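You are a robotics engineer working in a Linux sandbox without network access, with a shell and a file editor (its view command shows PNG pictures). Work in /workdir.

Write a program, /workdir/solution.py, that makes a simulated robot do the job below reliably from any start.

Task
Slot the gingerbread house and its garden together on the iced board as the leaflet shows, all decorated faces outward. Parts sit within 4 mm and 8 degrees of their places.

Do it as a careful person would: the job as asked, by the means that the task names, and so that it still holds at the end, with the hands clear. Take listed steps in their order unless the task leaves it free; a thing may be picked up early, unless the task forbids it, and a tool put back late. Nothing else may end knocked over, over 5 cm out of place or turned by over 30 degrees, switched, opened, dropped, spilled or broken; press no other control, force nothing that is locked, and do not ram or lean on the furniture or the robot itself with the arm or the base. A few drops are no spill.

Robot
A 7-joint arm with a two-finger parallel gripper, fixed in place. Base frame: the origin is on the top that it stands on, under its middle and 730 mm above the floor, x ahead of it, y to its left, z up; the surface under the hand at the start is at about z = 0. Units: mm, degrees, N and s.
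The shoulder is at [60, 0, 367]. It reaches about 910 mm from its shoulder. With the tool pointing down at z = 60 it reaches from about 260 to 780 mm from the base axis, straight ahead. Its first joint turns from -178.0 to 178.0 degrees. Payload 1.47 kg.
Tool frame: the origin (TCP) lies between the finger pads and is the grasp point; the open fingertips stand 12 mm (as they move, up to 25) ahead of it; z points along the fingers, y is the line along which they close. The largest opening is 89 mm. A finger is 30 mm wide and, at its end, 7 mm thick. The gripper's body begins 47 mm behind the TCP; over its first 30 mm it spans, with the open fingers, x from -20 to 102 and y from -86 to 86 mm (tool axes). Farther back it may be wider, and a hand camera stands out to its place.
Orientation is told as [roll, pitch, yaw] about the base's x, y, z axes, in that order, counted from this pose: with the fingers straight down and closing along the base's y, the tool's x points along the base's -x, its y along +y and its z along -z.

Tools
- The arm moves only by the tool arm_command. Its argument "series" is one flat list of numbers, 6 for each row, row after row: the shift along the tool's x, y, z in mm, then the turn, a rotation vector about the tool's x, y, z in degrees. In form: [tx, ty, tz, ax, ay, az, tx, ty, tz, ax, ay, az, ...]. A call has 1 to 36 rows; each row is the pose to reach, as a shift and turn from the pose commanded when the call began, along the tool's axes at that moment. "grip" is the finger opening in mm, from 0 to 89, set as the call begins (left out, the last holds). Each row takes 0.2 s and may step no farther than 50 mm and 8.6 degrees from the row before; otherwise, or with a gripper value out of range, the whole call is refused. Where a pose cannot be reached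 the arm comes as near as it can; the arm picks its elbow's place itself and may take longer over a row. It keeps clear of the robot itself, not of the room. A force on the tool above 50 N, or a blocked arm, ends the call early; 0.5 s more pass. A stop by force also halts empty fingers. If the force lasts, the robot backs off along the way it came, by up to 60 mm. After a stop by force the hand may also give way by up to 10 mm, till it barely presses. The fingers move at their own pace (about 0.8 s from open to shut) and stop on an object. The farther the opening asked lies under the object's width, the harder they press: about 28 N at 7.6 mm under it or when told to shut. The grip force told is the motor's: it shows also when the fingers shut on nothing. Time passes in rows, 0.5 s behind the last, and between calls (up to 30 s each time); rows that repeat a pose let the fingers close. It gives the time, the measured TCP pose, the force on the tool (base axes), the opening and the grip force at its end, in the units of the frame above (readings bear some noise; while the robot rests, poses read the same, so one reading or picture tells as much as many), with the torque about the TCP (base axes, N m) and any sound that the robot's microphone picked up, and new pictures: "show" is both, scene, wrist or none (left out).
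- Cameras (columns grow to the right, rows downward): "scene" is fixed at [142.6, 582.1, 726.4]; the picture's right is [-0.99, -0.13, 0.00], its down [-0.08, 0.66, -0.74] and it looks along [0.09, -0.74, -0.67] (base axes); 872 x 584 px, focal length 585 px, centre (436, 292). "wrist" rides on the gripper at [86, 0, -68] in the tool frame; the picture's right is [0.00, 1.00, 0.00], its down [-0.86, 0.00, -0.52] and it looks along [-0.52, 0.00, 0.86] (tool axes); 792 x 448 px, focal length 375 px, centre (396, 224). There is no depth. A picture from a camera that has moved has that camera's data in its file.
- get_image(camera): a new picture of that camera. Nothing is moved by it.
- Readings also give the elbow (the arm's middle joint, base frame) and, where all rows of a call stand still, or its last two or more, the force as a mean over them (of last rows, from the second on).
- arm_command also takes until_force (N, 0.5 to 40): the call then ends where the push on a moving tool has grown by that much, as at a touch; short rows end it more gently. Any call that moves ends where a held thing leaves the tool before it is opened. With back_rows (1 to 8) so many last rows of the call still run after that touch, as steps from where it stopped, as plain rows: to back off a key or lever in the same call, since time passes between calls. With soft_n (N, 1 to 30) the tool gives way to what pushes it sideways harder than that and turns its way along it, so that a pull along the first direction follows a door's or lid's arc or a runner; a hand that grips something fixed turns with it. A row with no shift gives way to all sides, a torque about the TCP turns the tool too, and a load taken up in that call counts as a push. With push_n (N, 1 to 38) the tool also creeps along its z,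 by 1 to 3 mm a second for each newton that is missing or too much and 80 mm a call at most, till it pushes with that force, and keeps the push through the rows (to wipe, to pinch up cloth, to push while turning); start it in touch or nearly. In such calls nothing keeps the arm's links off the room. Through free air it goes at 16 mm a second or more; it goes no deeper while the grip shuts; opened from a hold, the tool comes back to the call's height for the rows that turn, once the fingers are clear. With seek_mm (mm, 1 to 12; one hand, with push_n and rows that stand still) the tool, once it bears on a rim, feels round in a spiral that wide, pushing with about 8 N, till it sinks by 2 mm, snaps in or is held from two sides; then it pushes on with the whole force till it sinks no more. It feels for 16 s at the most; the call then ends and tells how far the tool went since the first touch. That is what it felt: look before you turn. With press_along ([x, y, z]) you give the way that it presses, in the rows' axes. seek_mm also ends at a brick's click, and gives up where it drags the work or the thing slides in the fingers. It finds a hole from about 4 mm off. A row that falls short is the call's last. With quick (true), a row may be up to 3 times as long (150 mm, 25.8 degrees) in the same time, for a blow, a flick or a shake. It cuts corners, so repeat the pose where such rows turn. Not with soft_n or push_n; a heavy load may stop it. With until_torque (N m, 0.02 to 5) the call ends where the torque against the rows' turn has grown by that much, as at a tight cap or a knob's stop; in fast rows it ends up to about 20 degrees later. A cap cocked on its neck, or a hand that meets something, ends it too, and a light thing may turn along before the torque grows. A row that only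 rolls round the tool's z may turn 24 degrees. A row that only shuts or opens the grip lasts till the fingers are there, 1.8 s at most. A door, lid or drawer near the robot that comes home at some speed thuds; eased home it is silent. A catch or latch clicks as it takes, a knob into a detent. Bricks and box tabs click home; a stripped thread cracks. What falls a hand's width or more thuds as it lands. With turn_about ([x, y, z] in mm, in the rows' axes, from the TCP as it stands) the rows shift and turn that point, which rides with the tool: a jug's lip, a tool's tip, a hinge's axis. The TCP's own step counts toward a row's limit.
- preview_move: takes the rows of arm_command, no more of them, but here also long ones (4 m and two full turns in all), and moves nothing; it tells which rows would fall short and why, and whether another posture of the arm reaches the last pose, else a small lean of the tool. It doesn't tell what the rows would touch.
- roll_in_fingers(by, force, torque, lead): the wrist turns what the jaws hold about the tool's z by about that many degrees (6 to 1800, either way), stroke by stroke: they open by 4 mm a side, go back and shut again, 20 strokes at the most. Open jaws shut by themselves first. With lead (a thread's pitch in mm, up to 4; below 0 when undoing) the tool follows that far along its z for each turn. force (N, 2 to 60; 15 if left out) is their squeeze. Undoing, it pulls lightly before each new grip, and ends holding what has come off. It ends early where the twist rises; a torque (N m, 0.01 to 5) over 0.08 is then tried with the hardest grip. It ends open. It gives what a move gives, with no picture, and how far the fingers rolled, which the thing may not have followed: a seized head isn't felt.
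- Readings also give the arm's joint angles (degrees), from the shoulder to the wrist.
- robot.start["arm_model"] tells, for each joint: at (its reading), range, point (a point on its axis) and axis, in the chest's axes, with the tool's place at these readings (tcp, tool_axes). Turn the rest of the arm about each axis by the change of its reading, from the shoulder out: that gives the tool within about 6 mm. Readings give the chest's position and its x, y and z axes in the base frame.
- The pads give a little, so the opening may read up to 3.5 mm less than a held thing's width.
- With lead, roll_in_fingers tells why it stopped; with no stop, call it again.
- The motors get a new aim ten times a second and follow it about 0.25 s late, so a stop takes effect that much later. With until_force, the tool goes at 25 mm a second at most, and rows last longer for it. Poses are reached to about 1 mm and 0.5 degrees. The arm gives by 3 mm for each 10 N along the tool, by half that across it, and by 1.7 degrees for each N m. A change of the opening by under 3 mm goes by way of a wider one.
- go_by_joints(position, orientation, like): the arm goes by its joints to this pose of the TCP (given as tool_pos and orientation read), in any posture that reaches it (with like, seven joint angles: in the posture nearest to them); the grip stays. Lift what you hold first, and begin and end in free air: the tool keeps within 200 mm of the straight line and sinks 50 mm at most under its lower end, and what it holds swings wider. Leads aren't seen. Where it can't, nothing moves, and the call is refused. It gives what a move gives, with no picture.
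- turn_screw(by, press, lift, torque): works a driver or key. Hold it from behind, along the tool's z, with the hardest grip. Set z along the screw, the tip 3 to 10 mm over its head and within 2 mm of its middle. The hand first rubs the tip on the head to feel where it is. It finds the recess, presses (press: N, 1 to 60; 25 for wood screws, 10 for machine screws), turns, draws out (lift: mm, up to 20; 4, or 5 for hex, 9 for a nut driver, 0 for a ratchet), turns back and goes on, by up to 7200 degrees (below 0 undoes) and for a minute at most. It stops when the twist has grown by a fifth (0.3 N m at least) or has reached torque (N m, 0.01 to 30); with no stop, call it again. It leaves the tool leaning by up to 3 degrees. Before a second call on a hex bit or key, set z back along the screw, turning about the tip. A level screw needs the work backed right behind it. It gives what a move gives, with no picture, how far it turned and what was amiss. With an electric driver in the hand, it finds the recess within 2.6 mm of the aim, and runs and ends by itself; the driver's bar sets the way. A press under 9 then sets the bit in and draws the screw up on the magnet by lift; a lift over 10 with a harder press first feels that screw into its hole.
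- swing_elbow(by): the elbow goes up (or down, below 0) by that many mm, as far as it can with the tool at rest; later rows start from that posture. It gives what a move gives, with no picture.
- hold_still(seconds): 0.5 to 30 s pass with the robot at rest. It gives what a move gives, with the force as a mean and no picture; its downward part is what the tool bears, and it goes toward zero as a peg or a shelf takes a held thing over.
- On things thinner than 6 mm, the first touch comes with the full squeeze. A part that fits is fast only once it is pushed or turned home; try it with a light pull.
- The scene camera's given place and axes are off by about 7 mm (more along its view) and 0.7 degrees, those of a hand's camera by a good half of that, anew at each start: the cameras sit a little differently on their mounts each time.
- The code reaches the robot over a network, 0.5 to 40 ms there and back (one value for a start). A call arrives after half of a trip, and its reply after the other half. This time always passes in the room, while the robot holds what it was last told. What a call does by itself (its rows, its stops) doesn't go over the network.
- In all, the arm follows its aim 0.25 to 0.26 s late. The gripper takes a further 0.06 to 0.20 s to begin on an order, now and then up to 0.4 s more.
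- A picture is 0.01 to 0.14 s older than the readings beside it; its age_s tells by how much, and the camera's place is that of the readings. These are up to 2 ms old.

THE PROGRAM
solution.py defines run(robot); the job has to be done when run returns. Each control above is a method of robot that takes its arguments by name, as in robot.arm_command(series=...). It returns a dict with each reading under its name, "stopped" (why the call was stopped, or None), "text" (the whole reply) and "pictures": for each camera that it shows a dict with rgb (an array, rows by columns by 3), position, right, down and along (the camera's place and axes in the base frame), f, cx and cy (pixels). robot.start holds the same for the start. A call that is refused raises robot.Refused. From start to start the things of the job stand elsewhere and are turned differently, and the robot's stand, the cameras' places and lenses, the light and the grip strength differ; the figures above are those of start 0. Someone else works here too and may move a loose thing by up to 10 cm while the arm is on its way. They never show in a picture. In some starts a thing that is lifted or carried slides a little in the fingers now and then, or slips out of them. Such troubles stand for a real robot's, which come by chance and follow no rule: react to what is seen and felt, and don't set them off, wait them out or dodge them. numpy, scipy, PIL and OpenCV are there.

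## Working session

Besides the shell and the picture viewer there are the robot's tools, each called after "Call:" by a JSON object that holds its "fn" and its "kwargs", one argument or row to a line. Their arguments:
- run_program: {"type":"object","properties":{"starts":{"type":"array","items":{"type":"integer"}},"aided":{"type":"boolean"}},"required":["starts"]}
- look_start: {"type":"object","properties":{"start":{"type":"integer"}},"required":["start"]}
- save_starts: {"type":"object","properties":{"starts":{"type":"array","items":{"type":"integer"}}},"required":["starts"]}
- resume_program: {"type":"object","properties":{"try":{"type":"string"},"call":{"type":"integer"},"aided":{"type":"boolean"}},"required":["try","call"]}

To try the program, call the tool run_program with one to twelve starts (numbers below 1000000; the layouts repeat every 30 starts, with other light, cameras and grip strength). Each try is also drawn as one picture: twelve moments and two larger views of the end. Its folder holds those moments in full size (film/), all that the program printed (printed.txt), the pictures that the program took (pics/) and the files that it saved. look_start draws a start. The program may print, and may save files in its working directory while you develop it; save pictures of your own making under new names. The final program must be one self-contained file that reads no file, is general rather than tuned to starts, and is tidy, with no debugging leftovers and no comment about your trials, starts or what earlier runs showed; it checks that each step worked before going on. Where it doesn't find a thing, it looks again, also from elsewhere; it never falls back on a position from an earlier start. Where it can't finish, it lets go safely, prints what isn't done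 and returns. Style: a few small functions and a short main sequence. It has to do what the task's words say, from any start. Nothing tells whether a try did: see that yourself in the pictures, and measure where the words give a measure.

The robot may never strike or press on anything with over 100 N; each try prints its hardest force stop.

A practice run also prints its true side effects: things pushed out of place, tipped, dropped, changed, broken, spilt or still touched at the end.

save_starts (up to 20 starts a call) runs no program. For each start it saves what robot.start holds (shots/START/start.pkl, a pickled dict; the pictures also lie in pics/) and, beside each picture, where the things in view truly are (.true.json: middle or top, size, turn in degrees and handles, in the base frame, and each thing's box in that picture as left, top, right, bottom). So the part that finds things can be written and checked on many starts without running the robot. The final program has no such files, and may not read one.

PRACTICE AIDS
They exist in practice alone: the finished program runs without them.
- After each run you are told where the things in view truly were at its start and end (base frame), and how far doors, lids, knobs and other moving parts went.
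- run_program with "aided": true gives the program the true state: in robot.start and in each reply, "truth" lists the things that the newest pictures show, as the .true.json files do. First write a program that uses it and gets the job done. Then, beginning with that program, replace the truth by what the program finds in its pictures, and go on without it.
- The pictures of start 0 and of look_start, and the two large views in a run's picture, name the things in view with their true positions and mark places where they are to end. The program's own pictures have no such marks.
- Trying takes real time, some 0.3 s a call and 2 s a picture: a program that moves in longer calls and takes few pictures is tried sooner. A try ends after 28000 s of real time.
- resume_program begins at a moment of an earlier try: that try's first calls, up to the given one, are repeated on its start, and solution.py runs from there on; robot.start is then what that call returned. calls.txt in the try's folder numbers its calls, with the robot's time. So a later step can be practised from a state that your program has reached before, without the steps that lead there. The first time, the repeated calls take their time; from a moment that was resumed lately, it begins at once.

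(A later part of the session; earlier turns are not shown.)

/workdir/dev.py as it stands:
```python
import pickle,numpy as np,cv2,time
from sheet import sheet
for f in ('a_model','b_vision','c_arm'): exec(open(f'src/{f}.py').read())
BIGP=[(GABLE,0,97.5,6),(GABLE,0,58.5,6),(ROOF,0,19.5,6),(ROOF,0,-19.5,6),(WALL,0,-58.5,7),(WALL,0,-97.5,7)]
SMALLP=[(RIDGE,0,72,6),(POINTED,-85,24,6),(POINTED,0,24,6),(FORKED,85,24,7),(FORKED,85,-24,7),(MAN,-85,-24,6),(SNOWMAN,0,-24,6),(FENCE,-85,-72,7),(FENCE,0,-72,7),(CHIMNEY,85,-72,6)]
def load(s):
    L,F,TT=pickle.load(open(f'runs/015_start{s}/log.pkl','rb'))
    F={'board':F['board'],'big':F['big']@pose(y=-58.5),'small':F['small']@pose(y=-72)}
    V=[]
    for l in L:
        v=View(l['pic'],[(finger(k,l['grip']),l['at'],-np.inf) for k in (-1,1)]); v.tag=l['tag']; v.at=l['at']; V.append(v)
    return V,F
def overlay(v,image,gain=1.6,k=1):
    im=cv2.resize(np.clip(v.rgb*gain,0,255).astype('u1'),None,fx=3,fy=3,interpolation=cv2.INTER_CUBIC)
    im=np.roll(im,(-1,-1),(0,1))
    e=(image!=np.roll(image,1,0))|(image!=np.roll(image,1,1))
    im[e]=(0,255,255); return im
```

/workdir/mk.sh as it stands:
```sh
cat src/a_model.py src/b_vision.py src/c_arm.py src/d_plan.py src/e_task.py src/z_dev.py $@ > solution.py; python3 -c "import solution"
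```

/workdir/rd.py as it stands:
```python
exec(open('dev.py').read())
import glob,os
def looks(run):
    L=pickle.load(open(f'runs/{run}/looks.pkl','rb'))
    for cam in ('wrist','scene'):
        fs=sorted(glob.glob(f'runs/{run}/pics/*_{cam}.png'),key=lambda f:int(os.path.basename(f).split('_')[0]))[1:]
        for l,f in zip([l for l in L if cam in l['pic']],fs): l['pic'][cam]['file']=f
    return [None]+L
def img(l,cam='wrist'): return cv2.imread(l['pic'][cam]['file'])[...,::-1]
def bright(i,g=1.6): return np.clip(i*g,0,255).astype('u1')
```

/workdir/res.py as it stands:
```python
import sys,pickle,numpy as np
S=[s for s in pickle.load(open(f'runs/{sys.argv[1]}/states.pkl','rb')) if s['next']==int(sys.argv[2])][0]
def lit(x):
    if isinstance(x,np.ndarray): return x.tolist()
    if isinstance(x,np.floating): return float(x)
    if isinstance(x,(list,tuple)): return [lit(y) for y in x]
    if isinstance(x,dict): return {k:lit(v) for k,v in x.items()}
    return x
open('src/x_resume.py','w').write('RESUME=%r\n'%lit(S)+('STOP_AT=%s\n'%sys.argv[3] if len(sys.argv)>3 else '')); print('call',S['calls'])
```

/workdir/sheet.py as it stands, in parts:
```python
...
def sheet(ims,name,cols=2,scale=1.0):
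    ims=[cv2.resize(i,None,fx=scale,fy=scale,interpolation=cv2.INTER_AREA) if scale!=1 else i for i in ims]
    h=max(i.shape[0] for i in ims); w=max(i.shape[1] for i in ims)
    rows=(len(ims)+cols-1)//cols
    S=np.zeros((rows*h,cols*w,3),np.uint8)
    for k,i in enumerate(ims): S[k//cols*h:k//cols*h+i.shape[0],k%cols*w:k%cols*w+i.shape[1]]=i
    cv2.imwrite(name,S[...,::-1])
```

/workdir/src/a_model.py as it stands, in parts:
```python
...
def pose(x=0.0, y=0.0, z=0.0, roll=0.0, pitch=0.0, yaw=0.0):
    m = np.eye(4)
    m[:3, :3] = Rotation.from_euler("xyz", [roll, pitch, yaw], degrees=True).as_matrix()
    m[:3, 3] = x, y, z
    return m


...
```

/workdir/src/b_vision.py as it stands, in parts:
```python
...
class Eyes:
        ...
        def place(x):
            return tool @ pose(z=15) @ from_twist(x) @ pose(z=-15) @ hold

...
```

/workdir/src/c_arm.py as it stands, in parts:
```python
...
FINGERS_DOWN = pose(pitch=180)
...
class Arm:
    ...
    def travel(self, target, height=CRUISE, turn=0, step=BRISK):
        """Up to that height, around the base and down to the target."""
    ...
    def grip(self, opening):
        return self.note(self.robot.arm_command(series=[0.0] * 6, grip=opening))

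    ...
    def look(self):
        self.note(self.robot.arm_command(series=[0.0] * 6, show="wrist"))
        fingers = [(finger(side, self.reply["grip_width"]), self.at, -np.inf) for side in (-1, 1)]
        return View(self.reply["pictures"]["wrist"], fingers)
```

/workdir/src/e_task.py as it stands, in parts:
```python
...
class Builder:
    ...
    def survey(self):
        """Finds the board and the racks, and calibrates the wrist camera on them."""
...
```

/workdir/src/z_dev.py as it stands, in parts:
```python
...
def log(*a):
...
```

```bash
cd /workdir; cat > lg.sh <<'EOF'
# usage: lg.sh RUN [grep -v pattern]
for d in runs/$1*; do echo "== $d"; grep -v -E "${2:-sight|pinch|grasp}" $d/log.txt | awk '/PREVIEW/{n++; if(n>2)next} !/PREVIEW/{n=0} {print}' | sed -E 's/([0-9]\.[0-9])[0-9]/\1/g; s/ +/ /g; s/-0\.0\b/0/g; s/\b0\.0\b/0/g' | cut -c1-170; done
EOF
sh lg.sh 025 "sight|pinch|grasp|held"
```

```text
== runs/025_start0
 1.0 c1 #0 REFUSED go_by_joints it found no way there; nothing moved
 53.5 c37 #9 survey [0.5 0 4.3 0.3 -0.5 -0.1] [0.9 0.8 0.9]
 61.2 c43 #9 left wall plan 0 lean [-5.0 0] 0
 120.6 c91 #13 lower [0 0] [0.2 -0.2 8.1 0.3 0 0.2] [0.3 -0.1 0.6]
 127.7 c96 #13 lower [-1.1 0] [-0.5 -0.1 -0.2 -0.2 -0.1 -0.1] [0.4 1.0 1.1]
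 132.4 c101 #15 placed true[0 -0.4 0.5] yaw -0 tilt 0 0.9
 139.1 c107 #15 right wall plan 0 lean [0 0] 0
 180.7 c137 #19 lower [0 0] [0.7 0.2 0.1 -0.1 0.1 0.3] [0.3 -0.1 0]
 185.7 c142 #21 placed true[1.2 -0.4 0.5] yaw -0 tilt 0 0.9
 190.0 c148 #21 window gable plan 0 lean [0 0] 0
 243.8 c188 #25 lower [0 0] [-0.3 0 0.1 -0.1 0 -0.1] [0.1 0 -0.7]
 248.8 c193 #27 placed true[-0.7 0.5 0] yaw 0 tilt 0 0.9
 253.4 c199 #27 door gable plan 0 lean [0 0] 0
 294.2 c227 #31 lower [0 0] [0.4 -0.2 0.7 0.1 0 0] [-0.3 0.1 0.8]
 299.1 c232 #33 placed true[-0.5 0.5 0] yaw -0 tilt 0 0.9
 304.8 c238 #33 ridge plan 0 lean [15.0 0] 0
 351.3 c270 #37 lower [0 0] [-0.4 0.4 -0.1 0.1 -0.1 0.2] [-0.1 0.1 0.1]
 356.0 c275 #39 placed true[-0.5 -0.1 0] yaw -0 tilt 0 0.9
 362.9 c281 #39 right roof plan 0 lean [33.0 0] 0
 429.2 c328 #44 lay True [0 -0.1 0.8 0 0.2 0.1] [0.2 -1.2 0.6]
 431.0 c330 #45 lay True [-0.6 -0.5 -0.1 0 0.3 0.1] [-0.4 -0.1 1.0]
 433.3 c332 #46 lay True [-0.1 1.0 -0.3 0 -0.2 -0.2] [0.2 0.1 0.1]
 435.1 c334 #47 lay True [-0.1 -0.3 -0.3 0 0 0.2] [0.3 -0.2 0.6]
 436.9 c336 #48 lay False [0.1 -0.8 -0.1 -0.1 0 -0.7] [-0.1 0.9 1.5]
 438.9 c338 #49 lay False [-0.8 -0.4 -0.4 0.4 -0.3 -0.3] [-0.7 0.4 1.6]
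 440.7 c340 #50 lay False [-0.4 -3.1 0 0.2 0.1 -1.6] [0.1 -0.3 2.1]
 442.5 c342 #51 lay False [-0.7 -7.0 0.2 0.1 0.2 -3.8] [-0.4 0.7 3.5]
== runs/025_start16
 1.0 c1 #0 REFUSED go_by_joints it found no way there; nothing moved
 54.7 c37 #9 survey [-1.9 -2.2 -9.1 0.1 0 -0.1] [0.9 0.8 0.8]
 61.8 c43 #9 left wall plan 0 lean [0 0] 0
 96.1 c69 #13 lower [0 0] [-0.5 0.1 0 -0.1 -0.1 0] [-0.1 0.3 -0.2]
 101.2 c74 #15 placed true[-0.7 -0.4 0.5] yaw 0 tilt 0 1.0
 103.8 c78 #15 right wall plan 0 lean [-10.0 0] 0
 166.4 c129 #19 lower [0 0] [0.8 -0.5 -0.1 0.2 0 0] [-0.7 0.1 0.6]
 171.4 c134 #21 placed true[1.7 0.6 0.5] yaw 0 tilt 0 0.9
 176.0 c140 #21 window gable plan 0 lean [0 0] 0
 235.6 c184 #25 lower [0 0] [0 -1.4 -0.1 -0.3 0.1 0.1] [-0.4 0 -0.1]
 240.6 c189 #27 placed true[-0.6 -1.2 0] yaw -0 tilt 0 0.9
 245.8 c195 #27 door gable plan 0 lean [-5.0 0] 0
 290.9 c225 #31 lower [0 0] [0.7 0.6 0.2 0.2 -0.1 0.1] [-0.4 -0.2 -0.6]
 296.1 c230 #33 placed true[-0.7 0.8 0] yaw 0 tilt 0 1.0
 301.4 c236 #33 ridge plan 0 lean [-15.0 0] 0
 338.4 c262 #37 lower [0 0] [0.9 0.5 -0.1 -0.1 -0.1 0] [0 -0.3 0.4]
 344.0 c267 #39 placed true[0 0 0] yaw -0 tilt 0 0.8
 348.1 c273 #39 right roof plan 0 lean [33.0 0] 0
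 428.5 c330 #44 lay True [-0.1 -1.0 -0.3 -0.2 0 0.4] [0.4 -0.9 -0.6]
 430.6 c332 #45 lay True [0 0.3 0 0 0 0] [-1.4 -0.2 -0.1]
 432.9 c334 #46 lay True [-0.2 -0.5 0 -0.2 0 0.2] [0.3 -1.6 0.4]
 435.2 c336 #47 lay False [1.1 -1.6 -0.4 0 -0.2 0.4] [-0.1 -1.8 0.3]
 437.1 c338 #48 lay False [0.4 -2.5 -0.3 0 -0.2 -0.1] [0 -1.2 0.3]
 439.0 c340 #49 lay False [-2.9 -3.0 -0.4 -0.1 0 0] [0.7 -0.8 1.1]
 440.8 c342 #50 lay False [-0.9 -5.5 -0.4 -0.1 0 -1.4] [-0.2 -0.3 0.7]
 442.7 c344 #51 lay False [-2.4 -9.5 -0.1 -0.1 0 -4.0] [0.5 0 0.9]
== runs/025_start17
 10.1 c7 #3 REFUSED go_by_joints it found no way there; nothing moved
 51.8 c36 #9 survey [3.1 2.0 4.5 0 0.3 0.1] [0.9 0.8 0.9]
 55.5 c39 #9 left wall plan 0 lean [0 0] 0
 112.5 c81 #13 lower [0 0] [-1.1 -0.4 -0.2 0.1 0.3 0] [-0.7 -0.5 3.8]
 117.2 c86 #15 placed true[-0.1 0.1 0.5] yaw 0 tilt 0 0.9
 122.1 c92 #15 right wall plan 0 lean [0 0] 0
 176.4 c132 #19 lower [0 0] [-0.4 0.4 7.4 0 0 0] [0.3 0.3 -0.5]
 180.0 c135 #19 lower [-1.1 0] [0.4 -1.0 8.4 0 -0.1 0] [-0.6 0.3 0.4]
 183.8 c138 #19 lower [1.1 0] [0.1 0.2 7.5 0 -0.1 0] [0.1 0.4 -0.1]
 187.0 c141 #19 lower [0 -0.9] [0.8 -0.8 8.4 0 0 0] [0.2 0 -0.1]
 190.1 c144 #19 lower [0 0.9] [-0.6 1.1 9.0 -0.1 0 0] [-0.5 0.2 -0.9]
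 193.7 c147 #19 lower [-1.1 -0.9] [-1.3 -1.5 7.8 0 -0.1 0] [0.7 1.1 0.2]
 197.0 c150 #19 lower [-1.1 0.9] [-0.5 1.4 9.5 -0.2 0.4 -0.4] [-0.7 0.7 -0.2]
 200.9 c153 #19 lower [1.1 -0.9] [1.1 -1.3 8.2 0.3 0 0.3] [0.2 0.8 0.6]
 204.2 c156 #19 lower [1.1 0.9] [0.4 0.9 8.9 -0.2 -0.1 0] [0 0.3 -1.1]
 207.4 c159 #19 lower [-2.2 0] [-2.1 0.7 8.4 0.3 0 0] [0 -0.8 -0.6]
 210.6 c162 #19 lower [2.2 0] [2.2 -0.2 9.3 -0.2 -0.1 0] [0.6 0 -0.5]
 214.8 c165 #19 lower [0 -1.8] [0.9 -1.7 7.5 -0.1 -0.1 0] [0.1 0.2 0.2]
 217.2 c168 #19 lower [0 1.8] [-1.3 1.9 10.3 0.2 0.4 0] [-1.9 0.5 0.4]
 221.5 c171 #19 lower [-2.2 -0.9] [-1.0 0.7 7.4 -0.2 -0.2 0] [-0.3 -0.8 -0.5]
 225.3 c174 #19 lower [-2.2 0.9] [-1.6 -0.6 7.9 0.2 -0.1 0.2] [0.2 -0.7 0.1]
 229.1 c177 #19 lower [2.2 -0.9] [0.4 -0.3 7.6 0.1 0.4 -0.2] [0.6 -0.1 -1.4]
 231.9 c180 #19 lower [2.2 0.9] [2.8 0.6 9.3 -0.3 -0.2 0.2] [-0.4 0.2 -0.3]
 239.3 c185 #19 lower [-1.1 -1.8] [-0.9 -1.2 -0.7 0.2 -0.1 -0.2] [0.7 -0.7 -0.4]
 244.1 c190 #21 placed true[-1.7 -0.2 0.5] yaw -0 tilt 0 1.0
 249.9 c196 #21 window gable plan 0 lean [5.0 0] 0
 299.9 c226 #25 lower [0 0] [0 -1.0 0.1 0 0.1 -0.1] [-0.3 0.4 0.4]
 304.8 c231 #27 placed true[0.1 -0.3 0] yaw 0 tilt 0 0.9
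 311.2 c237 #27 door gable plan 0 lean [0 0] 0
 359.5 c270 #31 lower [0 0] [-0.8 0.7 0.4 0.1 0 0] [-0.5 0.4 -1.0]
 364.4 c275 #33 placed true[0.7 -0.1 0] yaw 0 tilt 0 0.9
 368.4 c281 #33 ridge plan 0 lean [20.0 0] 0
 409.2 c312 #37 lower [0 0] [0.1 0.3 9.7 0 -0.1 0] [-0.4 0.6 -0.3]
 416.5 c317 #37 lower [-1.1 0] [-1.2 0.4 -0.1 -0.1 0.2 0] [0 -0.4 0.5]
 421.2 c322 #39 placed true[-1.2 -0.1 0] yaw 0 tilt 0 0.9
 427.5 c328 #39 right roof plan 0 lean [33.0 0] 0
 521.2 c404 #44 lay True [-1.1 -0.9 -0.2 -0.1 -0.2 0.2] [0.7 0 1.6]
 523.2 c406 #45 lay True [-0.1 -1.3 0.1 -0.1 -0.2 0.2] [-1.1 -1.1 0.1]
 526.3 c408 #46 lay True [0.4 -0.3 0.3 0.2 0 0.2] [-1.0 -0.5 0.3]
 528.8 c410 #47 lay True [0.8 -1.5 0.9 0 0 0.4] [-1.8 -2.0 0.6]
 530.8 c412 #48 lay False [0.8 -2.5 1.0 0 0 0.1] [-2.4 -1.6 2.5]
 532.7 c414 #49 lay False [-2.6 -1.8 0.7 0.1 0.1 -0.2] [-2.6 -1.7 3.1]
 534.6 c416 #50 lay False [-0.7 -5.0 0.4 0.1 0.1 -1.2] [-0.7 -1.6 2.5]
 536.5 c418 #51 lay False [-1.8 -9.7 0 0.1 0.1 -3.0] [-0.8 -0.9 3.4]
== runs/025_start19
 1.0 c1 #0 REFUSED go_by_joints it found no way there; nothing moved
 1.0 c2 #0 SHORT arm_command [100.2 -98.6 -32.4 118.1 -61.7 156.3 -175.4] arm can: row 7 (row 7: the arm would meet the robot's body; short by 27.0 mm and 6.0 degrees) jo
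 58.3 c39 #9 survey [-0.3 -1.3 -2.0 0.3 0.1 0.1] [0.9 0.8 0.9]
 65.1 c45 #9 left wall plan 0 lean [0 0] 0
 102.9 c73 #13 lower [0 0] [0 0.7 7.4 0 0.2 0.1] [-1.4 0.2 0.2]
 106.2 c76 #13 lower [-1.1 0] [-0.3 -0.7 8.7 0 -0.5 -0.3] [0 -1.2 0]
 113.5 c81 #13 lower [1.1 0] [0.5 0 -0.2 0 0.2 0.1] [0.5 0.2 1.0]
 119.2 c86 #15 placed true[0 -0.7 0.5] yaw -0 tilt 0 0.9
 124.0 c92 #15 right wall plan 0 lean [0 0] 0
 164.6 c120 #19 lower [0 0] [0.1 0.4 -0.4 0 0.1 0.2] [-0.3 -0.3 1.2]
 169.5 c125 #21 placed true[-0.3 -0.5 0.5] yaw -0 tilt 0 0.9
 175.8 c131 #21 window gable plan 0 lean [0 0] 0
 222.5 c159 #25 lower [0 0] [0.1 0 -0.1 0 0 0] [0.3 0.9 -0.2]
 227.6 c164 #27 placed true[-0.8 0.6 0] yaw 0 tilt 0 1.0
 233.5 c170 #27 door gable plan 0 lean [0 0] 0
 280.3 c200 #31 lower [0 0] [-0.2 0.1 -0.2 -0.1 0 0] [0.1 0 0.7]
 285.3 c205 #33 placed true[-0.3 0.5 0] yaw 0 tilt 0 1.0
 289.7 c211 #33 ridge plan 0 lean [20.0 0] 0
 344.5 c253 #37 lower [0 0] [0.4 0.3 -0.1 0 -0.1 0] [0.2 0.5 0.7]
 349.6 c258 #39 placed true[-0.2 0.8 0] yaw 0 tilt 0 0.9
 356.9 c264 #39 right roof plan 0 lean [33.0 0] 0
 436.2 c321 #44 lay True [0.1 -1.2 -0.1 0 -0.1 0.1] [0 -0.8 0.6]
 438.2 c323 #45 lay True [-0.2 0 -0.3 0 -0.1 0.1] [-1.3 0.5 -0.1]
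 440.6 c325 #46 lay True [0 -0.4 -0.1 -0.1 0 0] [0.6 -0.5 0.3]
 442.7 c327 #47 lay False [1.2 -2.7 0 -1.4 -0.1 0] [-0.5 -0.9 -0.1]
 444.5 c329 #48 lay False [0.5 -3.6 0.2 -1.5 0 -0.3] [-0.3 0.1 0.9]
 446.5 c331 #49 lay False [-1.5 -2.7 0.2 -0.4 0 0.1] [0.1 -0.5 0.6]
 448.4 c333 #50 lay False [0.2 -4.5 0.2 -0.1 0.1 -1.5] [0.5 0.2 0.9]
 450.4 c335 #51 lay False [-0.3 -9.1 0 -0.1 0 -3.5] [0.2 -2.2 1.0]
== runs/025_start26
 1.4 c1 #0 REFUSED go_by_joints it found no way there; nothing moved
 56.3 c39 #9 survey [-1.9 1.6 2.6 -0.2 0.1 0] [0.9 0.9 0.8]
 63.9 c44 #9 left wall plan 0 lean [25.0 0] 0
 110.4 c80 #13 lower [0 0] [0.7 2.6 10.9 0.2 -0.2 0] [0.3 0.9 0.4]
 114.2 c83 #13 lower [-1.1 0] [-1.6 0 8.8 -0.1 0.1 0] [0 0.3 -0.4]
 117.7 c86 #13 lower [1.1 0] [0.7 -0.2 8.3 -0.1 0.2 0] [0.4 -0.3 0.1]
 121.3 c89 #13 lower [0 -0.9] [-0.5 -0.1 7.8 0.2 -0.2 0] [-1.7 -0.3 1.1]
 124.4 c92 #13 lower [0 0.9] [-0.1 0.6 8.5 -0.2 0.2 0] [-0.5 -0.1 -0.5]
 127.8 c95 #13 lower [-1.1 -0.9] [-0.8 0.5 8.6 0.1 -0.1 0] [-0.1 1.5 -0.4]
 131.5 c98 #13 lower [-1.1 0.9] [-1.0 -0.3 8.1 0.2 -0.1 0] [0.6 0 0.1]
 138.5 c103 #13 lower [1.1 -0.9] [0.8 -0.4 0.2 0 0.1 0.1] [0.9 0.1 -0.3]
 143.9 c108 #15 placed true[-0.1 -0.6 0.5] yaw 0 tilt 0 0.9
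 150.8 c114 #15 right wall plan 0 lean [0 0] 0
 194.4 c146 #19 lower [0 0] [-0.2 0.5 8.6 0 0 0] [0.3 0.4 -0.2]
 197.5 c149 #19 lower [-1.1 0] [-1.2 0.8 9.2 0 0 0] [1.2 -0.9 -0.4]
 201.6 c152 #19 lower [1.1 0] [1.6 0.1 7.8 0 0 0.4] [0.1 0.5 -0.1]
 204.6 c155 #19 lower [0 -0.9] [0.7 -1.3 8.9 0 0 -0.1] [0 0.7 0.3]
 208.5 c158 #19 lower [0 0.9] [-0.4 1.0 8.2 0 0 -0.1] [-0.1 -0.7 0.3]
 211.5 c161 #19 lower [-1.1 -0.9] [-1.7 -1.3 9.9 0 0 0] [0.1 -0.3 -0.4]
 215.3 c164 #19 lower [-1.1 0.9] [-1.1 1.0 9.1 0 0 0.3] [1.4 0.2 0.5]
 219.6 c167 #19 lower [1.1 -0.9] [1.7 -1.0 8.1 0 0 -0.1] [0.5 -0.1 0.1]
 226.7 c172 #19 lower [1.1 0.9] [0.5 1.0 -0.4 -0.1 0 -0.1] [0.3 -0.6 0.1]
 231.9 c177 #21 placed true[-0.2 0.4 0.5] yaw 0 tilt 0 1.0
 236.8 c183 #21 window gable plan 0 lean [0 0] 0
 283.0 c213 #25 lower [0 0] [0 0.4 0.1 -0.2 0 0.1] [1.0 0.3 1.0]
 287.9 c218 #27 placed true[-0.5 -0.1 0] yaw 0 tilt 0 1.0
 292.4 c224 #27 door gable plan 0 lean [0 0] 0
 334.9 c252 #31 lower [0 0] [0.8 0.5 0.5 0 0.1 0.1] [-0.2 -0.4 0]
 339.7 c257 #33 placed true[0.3 0.5 0] yaw 0 tilt 0 0.8
 345.8 c263 #33 ridge plan 0 lean [20.0 0] 0
 400.0 c303 #37 lower [0 0] [0.1 -0.1 0 0 0.2 0.1] [-0.6 0.5 -0.1]
 404.9 c308 #39 placed true[-0.8 0.3 0] yaw -1 tilt 0 0.9
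 411.0 c314 #39 right roof plan 0 lean [33.0 0] 0
 484.8 c361 #44 lay True [-0.3 0 0.6 -0.1 0 0.1] [-0.3 -0.4 0.7]
 486.8 c363 #45 lay True [-0.6 -0.6 -0.3 -0.1 0 0] [-1.1 -0.3 0.1]
 489.2 c365 #46 lay True [-0.2 0.3 -0.2 0.1 0 0.3] [0 -0.1 0.6]
 491.4 c367 #47 lay False [0.6 -1.8 0.3 0 0 0.4] [0.6 -1.0 1.7]
 493.4 c369 #48 lay False [0.4 -2.9 0.3 -0.1 0.1 0] [-0.3 -0.6 0.5]
 495.5 c371 #49 lay False [-1.5 -2.7 0.4 -0.1 0 0] [0.1 -0.4 0.7]
 497.5 c373 #50 lay False [0 -5.2 0.6 -0.1 0 -1.0] [1.0 -0.6 0.6]
 499.4 c375 #51 lay False [-1.0 -9.3 0.5 -0.1 0 -3.6] [-0.4 -0.4 1.1]
```

```bash
cd /workdir && for s in 0 16 17 19 26; do echo == $s; awk '/right roof plan/{f=1} f' runs/025_start$s/log.txt | grep -v "lay\|sight" | sed -E 's/([0-9]\.[0-9])[0-9]/\1/g; s/ +/ /g; s/-0\.0\b/0/g; s/\b0\.0\b/0/g' | head -10| cut -c1-250; done
```

```text
== 0
 362.9 c281 #39 right roof plan 0 lean [33.0 0] 0
 376.1 c290 #40 pinch 8.1/1.1 8.2/0.1 7.9/0.1 8.0/2.1 8.2/0.5 8.1/2.1 8.1/0.2 8.5/2.4 7.8/0.3 8.2/2.8 7.9/0.2 8.1/0 8.2/4.2
 400.4 c315 #40 grasp [-0.2 0.2 0.6 0.2 0.1 0] 4.5
 401.1 c316 #41 held true[-0.3 0.9 0] yaw -0 tilt 0 [-0.1 -0.8 -1.1 -0.3 0 0.1] 0.6 F 4.6
 414.0 c319 #42 held true[-0.4 0.3 1.4] yaw 0 tilt 61 [0 -0.5 -0.4 0 0.5 -0.2] 0.1 F 4.6
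 424.0 c325 #43 held true[-0.9 0.5 -0.7] yaw 0 tilt 60 [-1.7 -0.5 -0.4 -0.4 -1.8 0.3] 0.6 F 5.3
 428.0 c327 #44 held true[-0.8 1.1 -1.3] yaw -0 tilt 57 [0 0 0 0 0 0] 0 F 4.5
 429.9 c329 #45 held true[-0.2 -1.6 -1.5] yaw 2 tilt 56 [0 0 0 0 0 0] 0 F 4.4
 431.7 c331 #46 held true[-0.8 -1.1 -0.4] yaw 1 tilt 56 [0 0 0 0 0 0] 0 F 4.8
 434.1 c333 #47 held true[-0.3 0.6 1.3] yaw -1 tilt 48 [0 0 0 0 0 0] 0 F 4.8
== 16
 348.1 c273 #39 right roof plan 0 lean [33.0 0] 0
 362.0 c282 #40 pinch 9.2/0 8.3/0.1 8.0/1.5 8.1/0.6 8.2/1.6 8.3/2.3 7.7/0.3 8.0/0.1 8.1/1.0 8.0/0.2 8.0/0 8.1/0.9 7.9/2.3 8.0/1.1 7.9/2.0 8.2/0.5 7.6/0.1 7.8/4.0
 397.2 c317 #40 grasp [-0.6 0 -1.1 0.1 -0.2 0.1] 4.3
 398.0 c318 #41 held true[-0.4 0.2 0] yaw -0 tilt 0 [0 -0.4 0 -0.2 -0.1 0] 0.7 F 4.1
 410.9 c321 #42 held true[-0.9 0.1 1.2] yaw 1 tilt 61 [-2.1 0.1 1.5 0.1 0.6 -0.1] 0.8 F 3.7
 423.2 c327 #43 held true[-0.8 0.4 -6.3] yaw 4 tilt 61 [-3.8 0.1 1.8 -0.1 0.1 0.2] 0.9 F 5.0
 427.2 c329 #44 held true[-0.6 0.9 -6.8] yaw 4 tilt 57 [0 0 0 0 0 0] 0 F 4.0
 429.2 c331 #45 held true[-0.4 -1.9 -6.8] yaw 6 tilt 57 [0 0 0 0 0 0] 0 F 5.1
 431.3 c333 #46 held true[-0.2 -2.9 -7.4] yaw 6 tilt 56 [0 0 0 0 0 0] 0 F 5.7
 433.7 c335 #47 held true[-0.9 -5.3 -7.5] yaw 8 tilt 51 [0 0 0 0 0 0] 0 F 7.1
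== 17
 427.5 c328 #39 right roof plan 0 lean [33.0 0] 0
 437.6 c335 #40 pinch 8.0/0.3 8.0/2.0 8.1/0.2 8.0/0.2 8.2/0.4 8.1/0 8.0/3.4 8.0/1.9 8.0/2.3 8.1/2.3 7.9/2.5 8.3/0.1 7.7/0.1 7.9/3.3 8.0/1.0 8.0/0.1 7.7/3.6 7.8/0.9 8.1/2.2 8.1/1.3 8.2/0 8.1/1.7 7.9/0.1 8.0/0 8.0/1.4 7.9/0.2 8.1/0.2 7.6/3.0
 491.3 c391 #40 grasp [-1.0 0.7 0.4 0 -0.2 0] 3.3
 492.0 c392 #41 held true[0.3 0 -0.1] yaw 0 tilt 0 [0 0 0 0 0.2 0] 0.6 F 3.1
 504.7 c395 #42 held true[-0.3 -0.3 0.2] yaw 1 tilt 62 [-0.8 0.1 0.3 0 0 0] 0.4 F 3.0
 515.7 c401 #43 held true[0.8 1.6 -11.0] yaw 9 tilt 62 [0 0.3 0 -0.8 0 0.4] 0.9 F 3.5
 519.7 c403 #44 held true[0.7 1.2 -12.0] yaw 8 tilt 58 [0 0 0 0 0 0] 0 F 3.7
 521.9 c405 #45 held true[0.9 -2.8 -11.7] yaw 11 tilt 58 [0 0 0 0 0 0] 0 F 4.6
 523.9 c407 #46 held true[1.0 -2.3 -12.3] yaw 11 tilt 58 [0 0 0 0 0 0] 0 F 4.0
 527.7 c409 #47 held true[1.3 -6.0 -13.2] yaw 12 tilt 51 [0 0 0 0 0 0] 0 F 6.0
== 19
 356.9 c264 #39 right roof plan 0 lean [33.0 0] 0
 367.4 c271 #40 pinch 7.9/0.9 8.0/0 7.9/4.0 8.0/3.0 7.7/3.7 8.2/0.2 8.1/0.1 7.9/0.1 8.4/3.0 7.6/3.1 8.0/0.4 8.1/0 7.8/2.2 7.9/0.2 8.2/0.1 8.4/2.5 8.4/0 8.1/0.1 8.1/4.3
 405.9 c308 #40 grasp [-0.4 0.2 0.4 0 0 0.2] 4.4
 406.6 c309 #41 held true[-0.8 0.3 0] yaw -0 tilt 0 [-2.6 -0.1 1.3 0 0 0] 0.8 F 4.2
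 419.6 c312 #42 held true[-0.7 0.1 -0.3] yaw -0 tilt 61 [0.1 0 0.1 0.1 0.1 -0.2] 0.7 F 4.0
 430.7 c318 #43 held true[-0.1 0.8 -6.0] yaw 4 tilt 61 [-1.6 -0.3 3.0 -0.3 -1.9 0.3] 0.8 F 4.4
 434.8 c320 #44 held true[-0.1 0.8 -6.9] yaw 4 tilt 57 [0 0 0 0 0 0] 0 F 4.2
 436.9 c322 #45 held true[-0.5 -2.4 -6.5] yaw 6 tilt 56 [0 0 0 0 0 0] 0 F 5.4
 438.9 c324 #46 held true[-1.0 -3.1 -7.2] yaw 7 tilt 56 [0 0 0 0 0 0] 0 F 5.8
 441.3 c326 #47 held true[-0.1 -5.7 -7.6] yaw 7 tilt 50 [0 0 0 0 0 0] 0 F 7.1
== 26
 411.0 c314 #39 right roof plan 0 lean [33.0 0] 0
 424.7 c323 #40 pinch 9.5/0 9.2/0.1 8.6/0.1 7.7/0.8 7.9/3.2 8.2/1.1 8.3/0 8.0/2.7 8.0/0 7.9/3.3 8.0/0.5 8.2/0 7.8/4.1
 451.0 c348 #40 grasp [-1.4 -0.8 0.5 0 0 0] 4.3
 451.7 c349 #41 held true[0 0.4 0] yaw -0 tilt 0 [-1.5 -0.1 0.2 -0.1 -1.0 0] 0.7 F 4.0
 464.5 c352 #42 held true[-0.8 0 0.3] yaw -1 tilt 61 [-0.5 0.1 0.9 0.1 0.2 -0.1] 0.7 F 4.4
 479.2 c358 #43 held true[0 0.7 -9.1] yaw 6 tilt 61 [0 0 0 0 0 0] 0 F 4.3
 483.3 c360 #44 held true[-0.4 0.8 -9.0] yaw 5 tilt 58 [0 0 0.1 3.0 0.1 -1.8] 0.3 F 4.5
 485.5 c362 #45 held true[-0.5 -3.7 -9.1] yaw 8 tilt 57 [0 0 0 0 0 0] 0 F 6.4
 487.5 c364 #46 held true[0 -2.9 -9.7] yaw 8 tilt 57 [0 0 0 0 0 0] 0 F 5.3
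 489.9 c366 #47 held true[0.2 -5.8 -9.0] yaw 8 tilt 51 [0 0 0 0 0 0] 0 F 7.6
```

```bash
cd /workdir && cat > v1.py <<'EOF'
import sys
exec(open('rd.py').read())
L=looks(sys.argv[1]); idx=[int(a) for a in sys.argv[2].split(',')]
sheet([bright(img(L[i]),1.3) for i in idx],'v/a.png',cols=2,scale=float(sys.argv[3]) if len(sys.argv)>3 else 1)
EOF
python3 v1.py 025_start0 40,41,42,43,44,46,48,53
```

```text
(no output)
```

View /workdir/v/a.png

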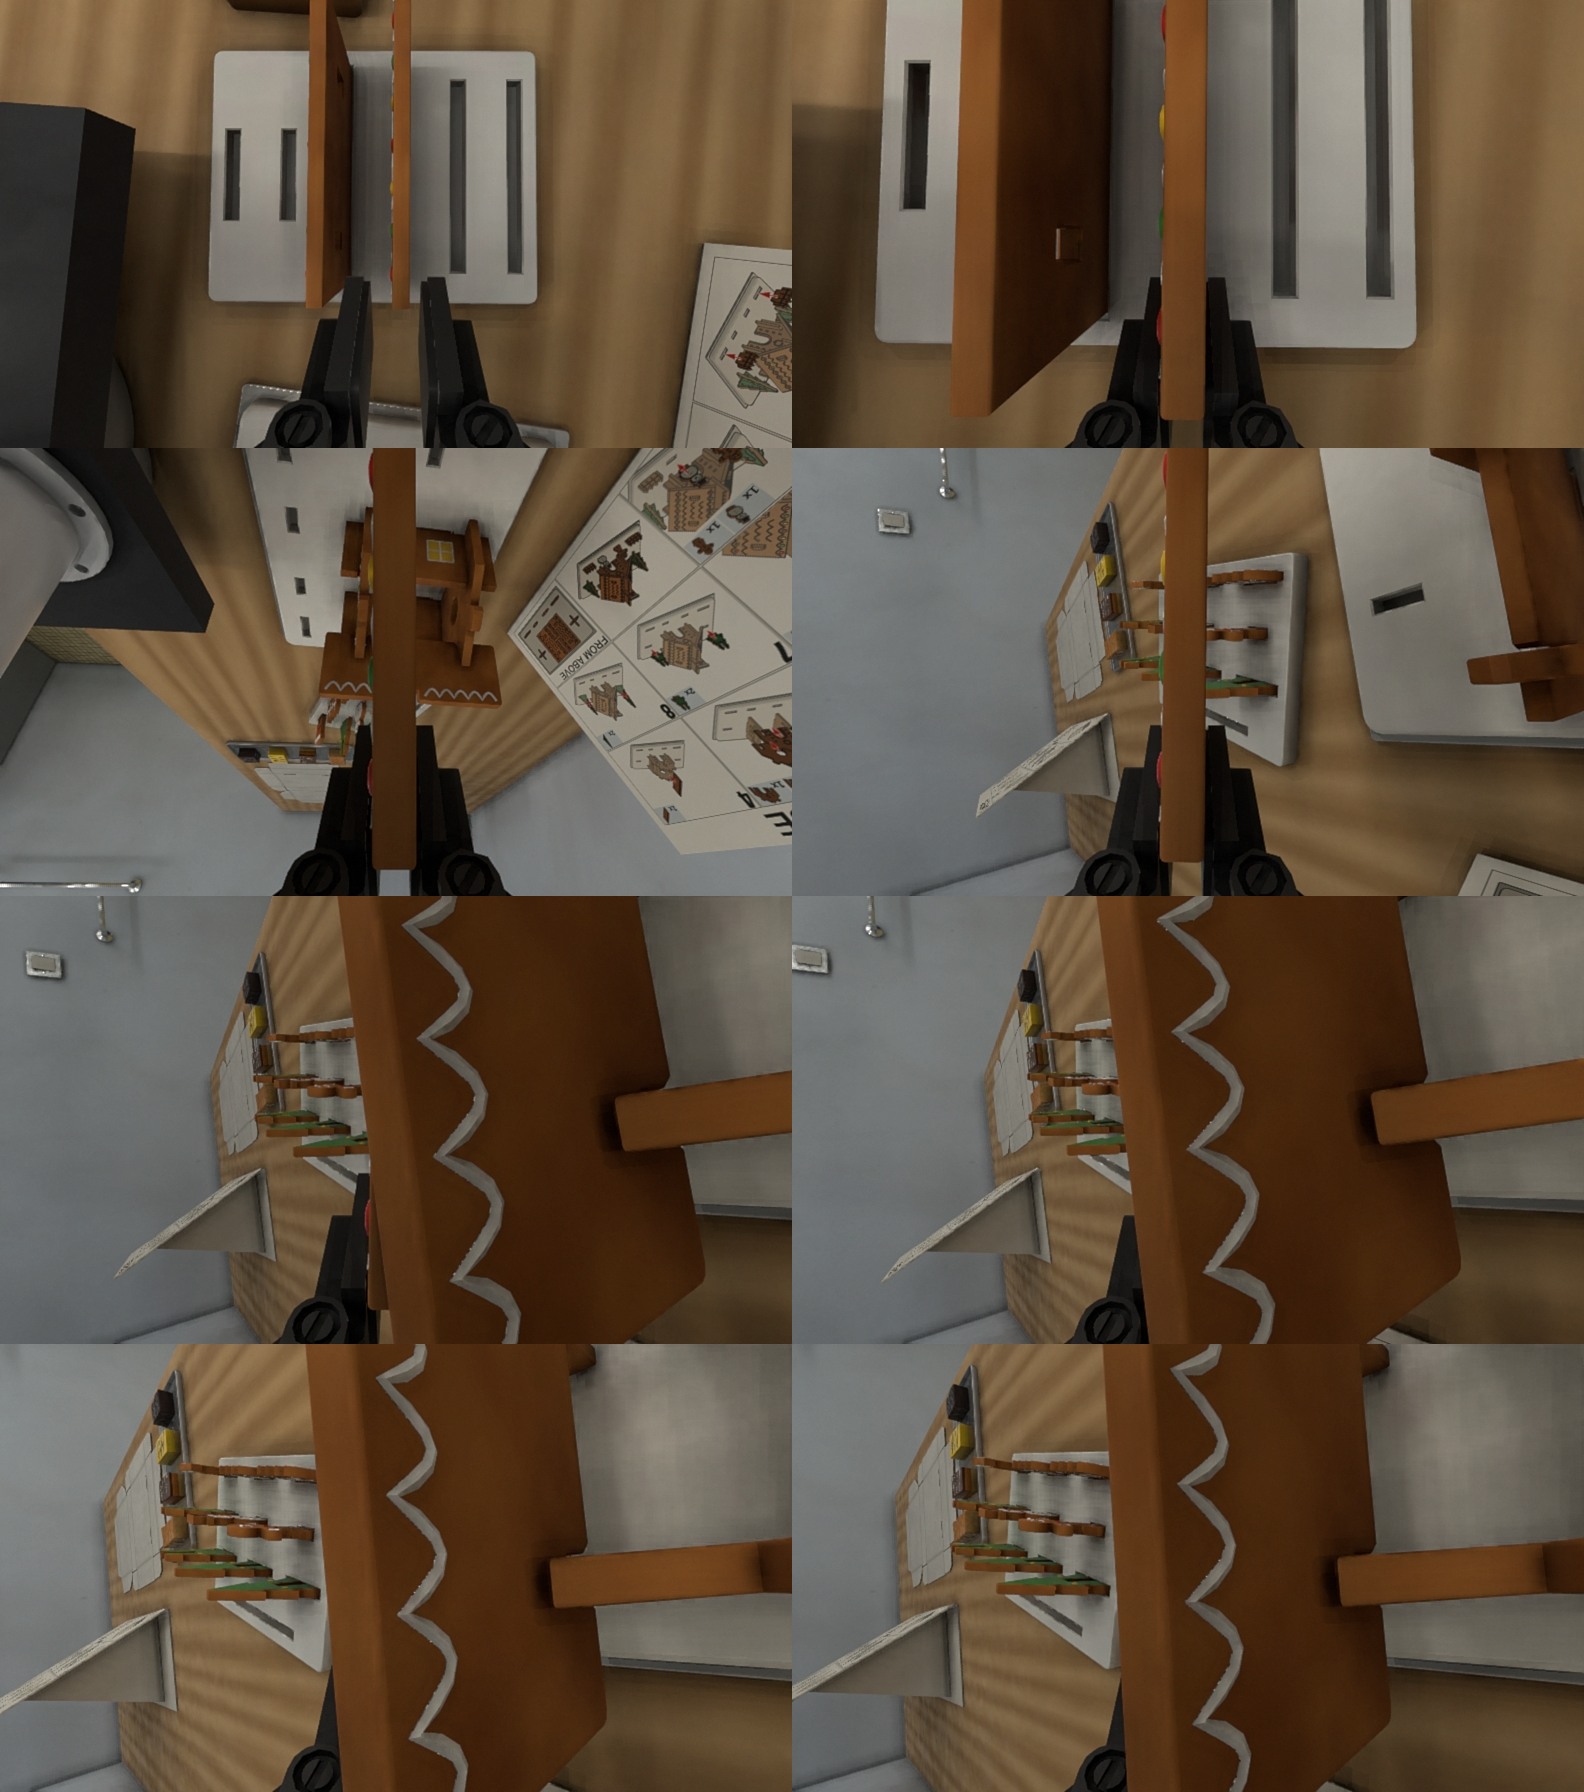

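```bash
cd /workdir && ls runs/025_start0 runs/025_start0/film; tail -22 runs/025_start0/log.txt | grep -v sight | cut -c1-110; python3 - <<'EOF'
exec(open('rd.py').read())
L=looks('025_start0')
for t in L[53]['truth']: print(t)
EOF
```

```text
runs/025_start0:
calls.txt
film
film.png
log.txt
looks.pkl
pics
printed.txt
solution.py
states.pkl

runs/025_start0/film:
00_0s.png
01_29s.png
02_56s.png
03_80s.png
04_102s.png
05_128s.png
06_152s.png
07_190s.png
08_236s.png
09_294s.png
10_366s.png
11_444s.png
 431.7 c331 #46   held true[-0.8 -1.1 -0.4] yaw 1 tilt 56 [0.00 0.00 -0.00 0.00 -0.00 -0.00] 0.00 F 4.8
 433.3 c332 #46   lay True [-0.14 1.08 -0.33 -0.03 -0.26 -0.26] [0.20 0.10 0.10]
 434.1 c333 #47   held true[-0.3 0.6 1.3] yaw -1 tilt 48 [-0.00 -0.00 0.00 0.00 -0.00 0.00] 0.00 F 4.8
 435.1 c334 #47   lay True [-0.12 -0.33 -0.34 -0.05 -0.09 0.23] [0.30 -0.20 0.60]
 435.8 c335 #48   held true[-1.2 0.3 0.8] yaw -1 tilt 45 [0.00 -0.00 0.00 -0.00 -0.00 -0.00] 0.00 F 4.9
 436.9 c336 #48   lay False [0.11 -0.85 -0.15 -0.18 -0.01 -0.72] [-0.10 0.90 1.50]
 437.6 c337 #49   held true[-0.6 0.2 0.7] yaw -1 tilt 45 [0.00 -0.00 -0.00 0.00 -0.00 0.00] 0.00 F 4.4
 438.9 c338 #49   lay False [-0.89 -0.43 -0.44 0.40 -0.31 -0.31] [-0.70 0.40 1.60]
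 439.6 c339 #50   held true[-0.7 0.2 1.0] yaw -1 tilt 44 [0.00 0.00 0.00 0.00 0.00 -0.00] 0.00 F 4.2
 440.7 c340 #50   lay False [-0.41 -3.11 0.03 0.26 0.16 -1.62] [0.10 -0.30 2.10]
 441.4 c341 #51   held true[-0.8 0.3 0.5] yaw -1 tilt 44 [-0.00 0.00 0.00 0.00 0.00 -0.00] 0.00 F 4.6
 442.5 c342 #51   lay False [-0.72 -7.00 0.28 0.16 0.28 -3.87] [-0.40 0.70 3.50]
 443.2 c343 #52   held true[-1.1 -0.0 0.9] yaw -1 tilt 44 [0.00 -0.00 0.00 -0.00 -0.00 0.00] 0.00 F 4.7
 444.1 c344 #53   held true[-1.1 -0.0 0.9] yaw -1 tilt 44 [0.00 -0.00 0.00 -0.00 -0.00 0.00] 0.00 F 4.5
{'name': 'iced board', 'centre': [292.0, -118.0, 9.0], 'size': [330.0, 235.0, 19.0], 'yaw': -94.0, 'tilt': 0, 'foot_top_z': [0.0, 19.0]}
{'name': 'ridge biscuit', 'centre': [322.0, -121.0, 137.0], 'size': [150.0, 8.0, 60.0], 'yaw': 176.0, 'tilt': 0, 'foot_top_z': [107.0, 167.0]}
{'name': 'door gable', 'centre': [277.0, -118.0, 76.0], 'size': [130.0, 8.0, 114.0], 'yaw': -94.0, 'tilt': 0, 'foot_top_z': [19.0, 133.0]}
{'name': 'window gable', 'centre': [367.0, -123.0, 76.0], 'size': [130.0, 8.0, 114.0], 'yaw': 86.0, 'tilt': 0, 'foot_top_z': [19.0, 133.0]}
{'name': 'chimney biscuit', 'centre': [192.0, -513.0, 36.0], 'size': [42.0, 8.0, 60.0], 'yaw': -110.0, 'tilt': 0, 'foot_top_z': [6.0, 66.0]}
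{'name': 'gingerbread man', 'centre': [296.0, -371.0, 44.0], 'size': [51.0, 8.0, 76.0], 'yaw': -110.0, 'tilt': 0, 'foot_top_z': [6.0, 82.0]}
{'name': 'snowman biscuit', 'centre': [267.0, -450.0, 45.0], 'size': [40.0, 8.0, 78.0], 'yaw': -110.0, 'tilt': 0, 'foot_top_z': [6.0, 84.0]}
{'name': 'wall biscuit', 'centre': [325.0, -76.0, 43.0], 'size': [130.0, 8.0, 71.0], 'yaw': 176.0, 'tilt': 0, 'foot_top_z': [8.0, 79.0]}
{'name': 'roof biscuit', 'centre': [249.0, 206.0, 56.0], 'size': [150.0, 8.0, 100.0], 'yaw': -86.0, 'tilt': 0, 'foot_top_z': [6.0, 106.0]}
{'name': 'forked tree biscuit', 'centre': [237.0, -530.0, 47.0], 'size': [56.0, 8.0, 79.0], 'yaw': -110.0, 'tilt': 0, 'foot_top_z': [7.0, 86.0]}
{'name': 'pointed tree biscuit', 'centre': [341.0, -387.0, 51.0], 'size': [56.0, 8.0, 90.0], 'yaw': -110.0, 'tilt': 0, 'foot_top_z': [6.0, 96.0]}
{'name': 'fence biscuit', 'centre': [251.0, -354.0, 30.0], 'size': [60.0, 8.0, 46.0], 'yaw': -110.0, 'tilt': 0, 'foot_top_z': [7.0, 53.0]}
{'name': 'wall biscuit', 'centre': [319.0, -165.0, 43.0], 'size': [130.0, 8.0, 71.0], 'yaw': -4.0, 'tilt': 0, 'foot_top_z': [8.0, 79.0]}
{'name': 'roof biscuit', 'centre': [318.0, -170.0, 106.0], 'size': [150.0, 8.0, 100.0], 'yaw': -8.0, 'tilt': 44, 'foot_top_z': [64.0, 147.0]}
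{'name': 'forked tree biscuit', 'centre': [282.0, -547.0, 47.0], 'size': [56.0, 8.0, 79.0], 'yaw': -110.0, 'tilt': 0, 'foot_top_z': [7.0, 86.0]}
{'name': 'pointed tree biscuit', 'centre': [312.0, -467.0, 51.0], 'size': [56.0, 8.0, 90.0], 'yaw': -110.0, 'tilt': 0, 'foot_top_z': [6.0, 96.0]}
```

View /workdir/runs/025_start0/film.png

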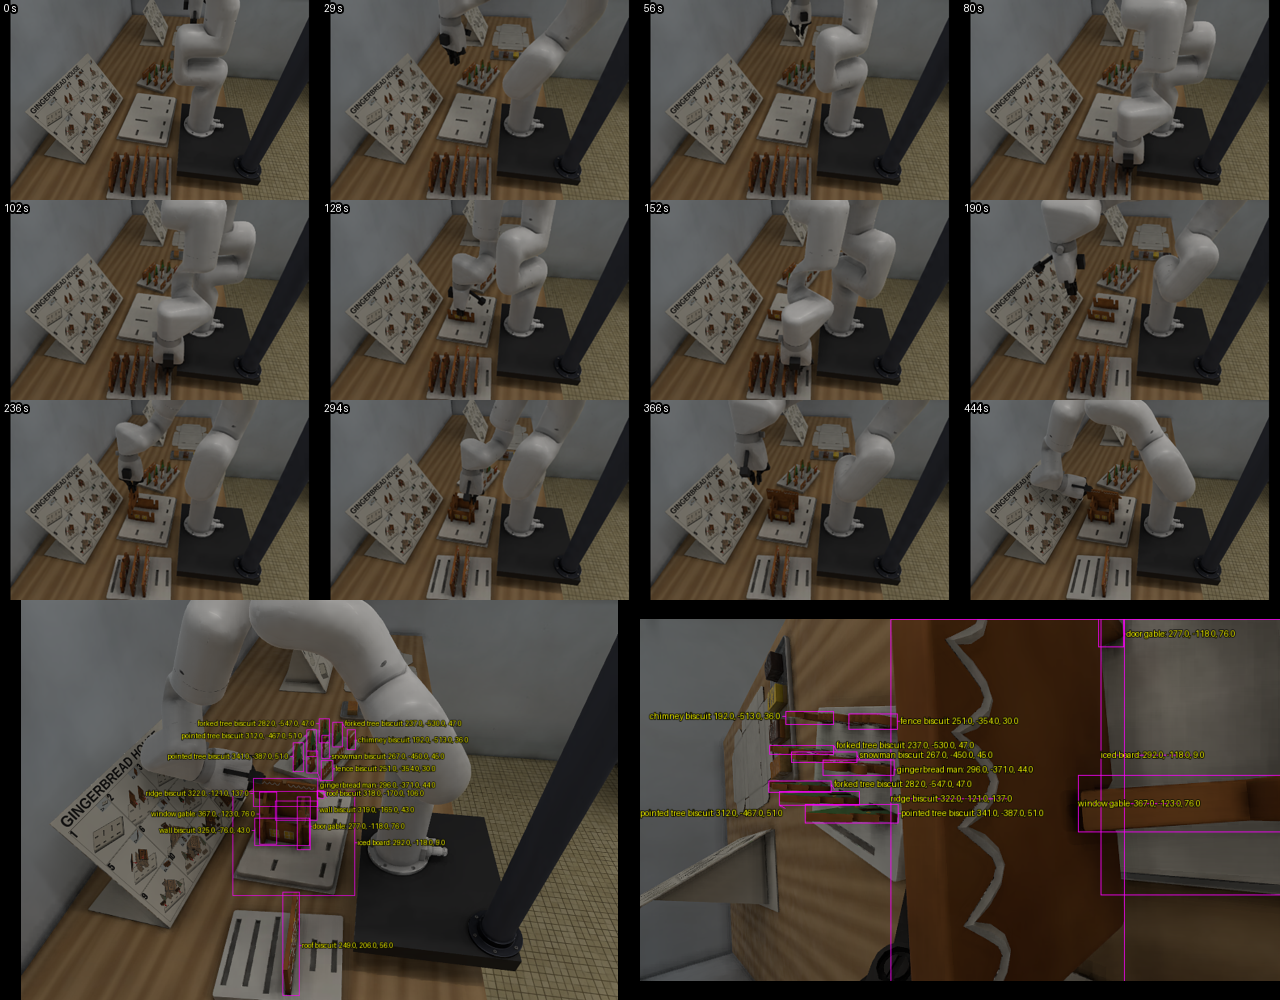

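```bash
cd /workdir && python3 res.py 025_start0 5 && cat > src/x_photo.py <<'EOF'

def _run(robot):
    b=Builder(robot); arm=b.arm; b.survey(); arm.grip(89)
    def shoot(place,x,z,side,d=185):
        # camera on the +y (side=1) or -y side of the part
        t=place@pose(x,0,z,yaw=90*side)@pose(d*np.sin(np.radians(61)),0,d*np.cos(np.radians(61)))@pose(yaw=180)@pose(pitch=-30)@FINGERS_DOWN@pose(-86,0,68)
        ok=arm.travel(t); b.look(); log('shot',ok,t[:3,3])
    r=b.parts[5]; 
    for x in (-45,45): shoot(r.stand.place@r.seat,x,68,1)
    g=b.parts[2]
    for x in (-40,40): shoot(g.stand.place@g.seat,x,95,-1)
EOF
sh mk.sh src/x_resume.py src/x_photo.py
```

```text
call 275
```

Call:
{"fn": "resume_program", "kwargs": {
  "try": "025_start0",
  "call": 275,
  "aided": true
}}

```text
start 0: the program ran to its end; ended at 377 s after 21 calls; force stops 0; side effects: none; picture: runs/026_start0/film.png
truly, at the start (base frame, mm): iced board middle [292.0, -118.0, 10.0], turned -94.0 degrees; ridge biscuit middle [357.0, -483.0, 36.0], turned -110.0 degrees; door gable middle [327.0, 212.0, 63.0], turned -86.0 degrees; window gable middle [366.0, 214.0, 63.0], turned -86.0 degrees; chimney biscuit middle [192.0, -513.0, 36.0], turned -110.0 degrees; gingerbread man middle [296.0, -371.0, 44.0], turned -110.0 degrees; snowman biscuit middle [267.0, -450.0, 45.0], turned -110.0 degrees; wall biscuit middle [171.0, 201.0, 43.0], turned -86.0 degrees; roof biscuit middle [249.0, 206.0, 56.0], turned -86.0 degrees; forked tree biscuit middle [237.0, -530.0, 47.0], turned -110.0 degrees; pointed tree biscuit middle [341.0, -387.0, 51.0], turned -110.0 degrees; fence biscuit middle [251.0, -354.0, 30.0], turned -110.0 degrees; wall biscuit middle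 [210.0, 204.0, 43.0], turned -86.0 degrees; roof biscuit middle [288.0, 209.0, 56.0], turned -86.0 degrees; forked tree biscuit middle [282.0, -547.0, 47.0], turned -110.0 degrees; pointed tree biscuit middle [312.0, -467.0, 51.0], turned -110.0 degrees
truly, at the end (base frame, mm): iced board middle [292.0, -118.0, 10.0], turned -94.0 degrees; ridge biscuit middle [356.0, -483.0, 36.0], turned -110.0 degrees; door gable middle [277.0, -118.0, 76.0], turned -94.0 degrees; window gable middle [367.0, -123.0, 76.0], turned 86.0 degrees; chimney biscuit middle [192.0, -513.0, 36.0], turned -110.0 degrees; gingerbread man middle [296.0, -371.0, 44.0], turned -110.0 degrees; snowman biscuit middle [267.0, -450.0, 45.0], turned -110.0 degrees; wall biscuit middle [324.0, -75.0, 44.0], turned 176.0 degrees; roof biscuit middle [249.0, 206.0, 56.0], turned -86.0 degrees; forked tree biscuit middle [237.0, -530.0, 47.0], turned -110.0 degrees; pointed tree biscuit middle [341.0, -387.0, 51.0], turned -110.0 degrees; fence biscuit middle [251.0, -354.0, 30.0], turned -110.0 degrees; wall biscuit middle [318.0, -165.0, 44.0], turned -4.0 degrees; roof biscuit middle [288.0, 209.0, 56.0], turned -86.0 degrees; forked tree biscuit middle [282.0, -547.0, 47.0], turned -110.0 degrees; pointed tree biscuit middle [312.0, -467.0, 51.0], turned -110.0 degrees
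cpu 0 clock 377.0 last:  377.0 c296 #4 shot True [422.27 -86.63 187.80]
```

```bash
cd /workdir; ls runs | tail -2; cat runs/026*/log.txt; ls runs/026*/pics | tail
```

```text
025_start26
026_start0
 350.4 c275 #0 resumed
 360.1 c282 #1 shot True [337.86 256.56 147.80]
 364.7 c286 #2 shot True [344.16 166.78 147.80]
 373.0 c292 #3 shot True [416.99 -166.46 187.80]
 377.0 c296 #4 shot True [422.27 -86.63 187.80]
314_wrist.json
314_wrist.png
321_wrist.json
321_wrist.png
326_wrist.json
326_wrist.png
332_wrist.json
332_wrist.png
336_wrist.json
336_wrist.png
```

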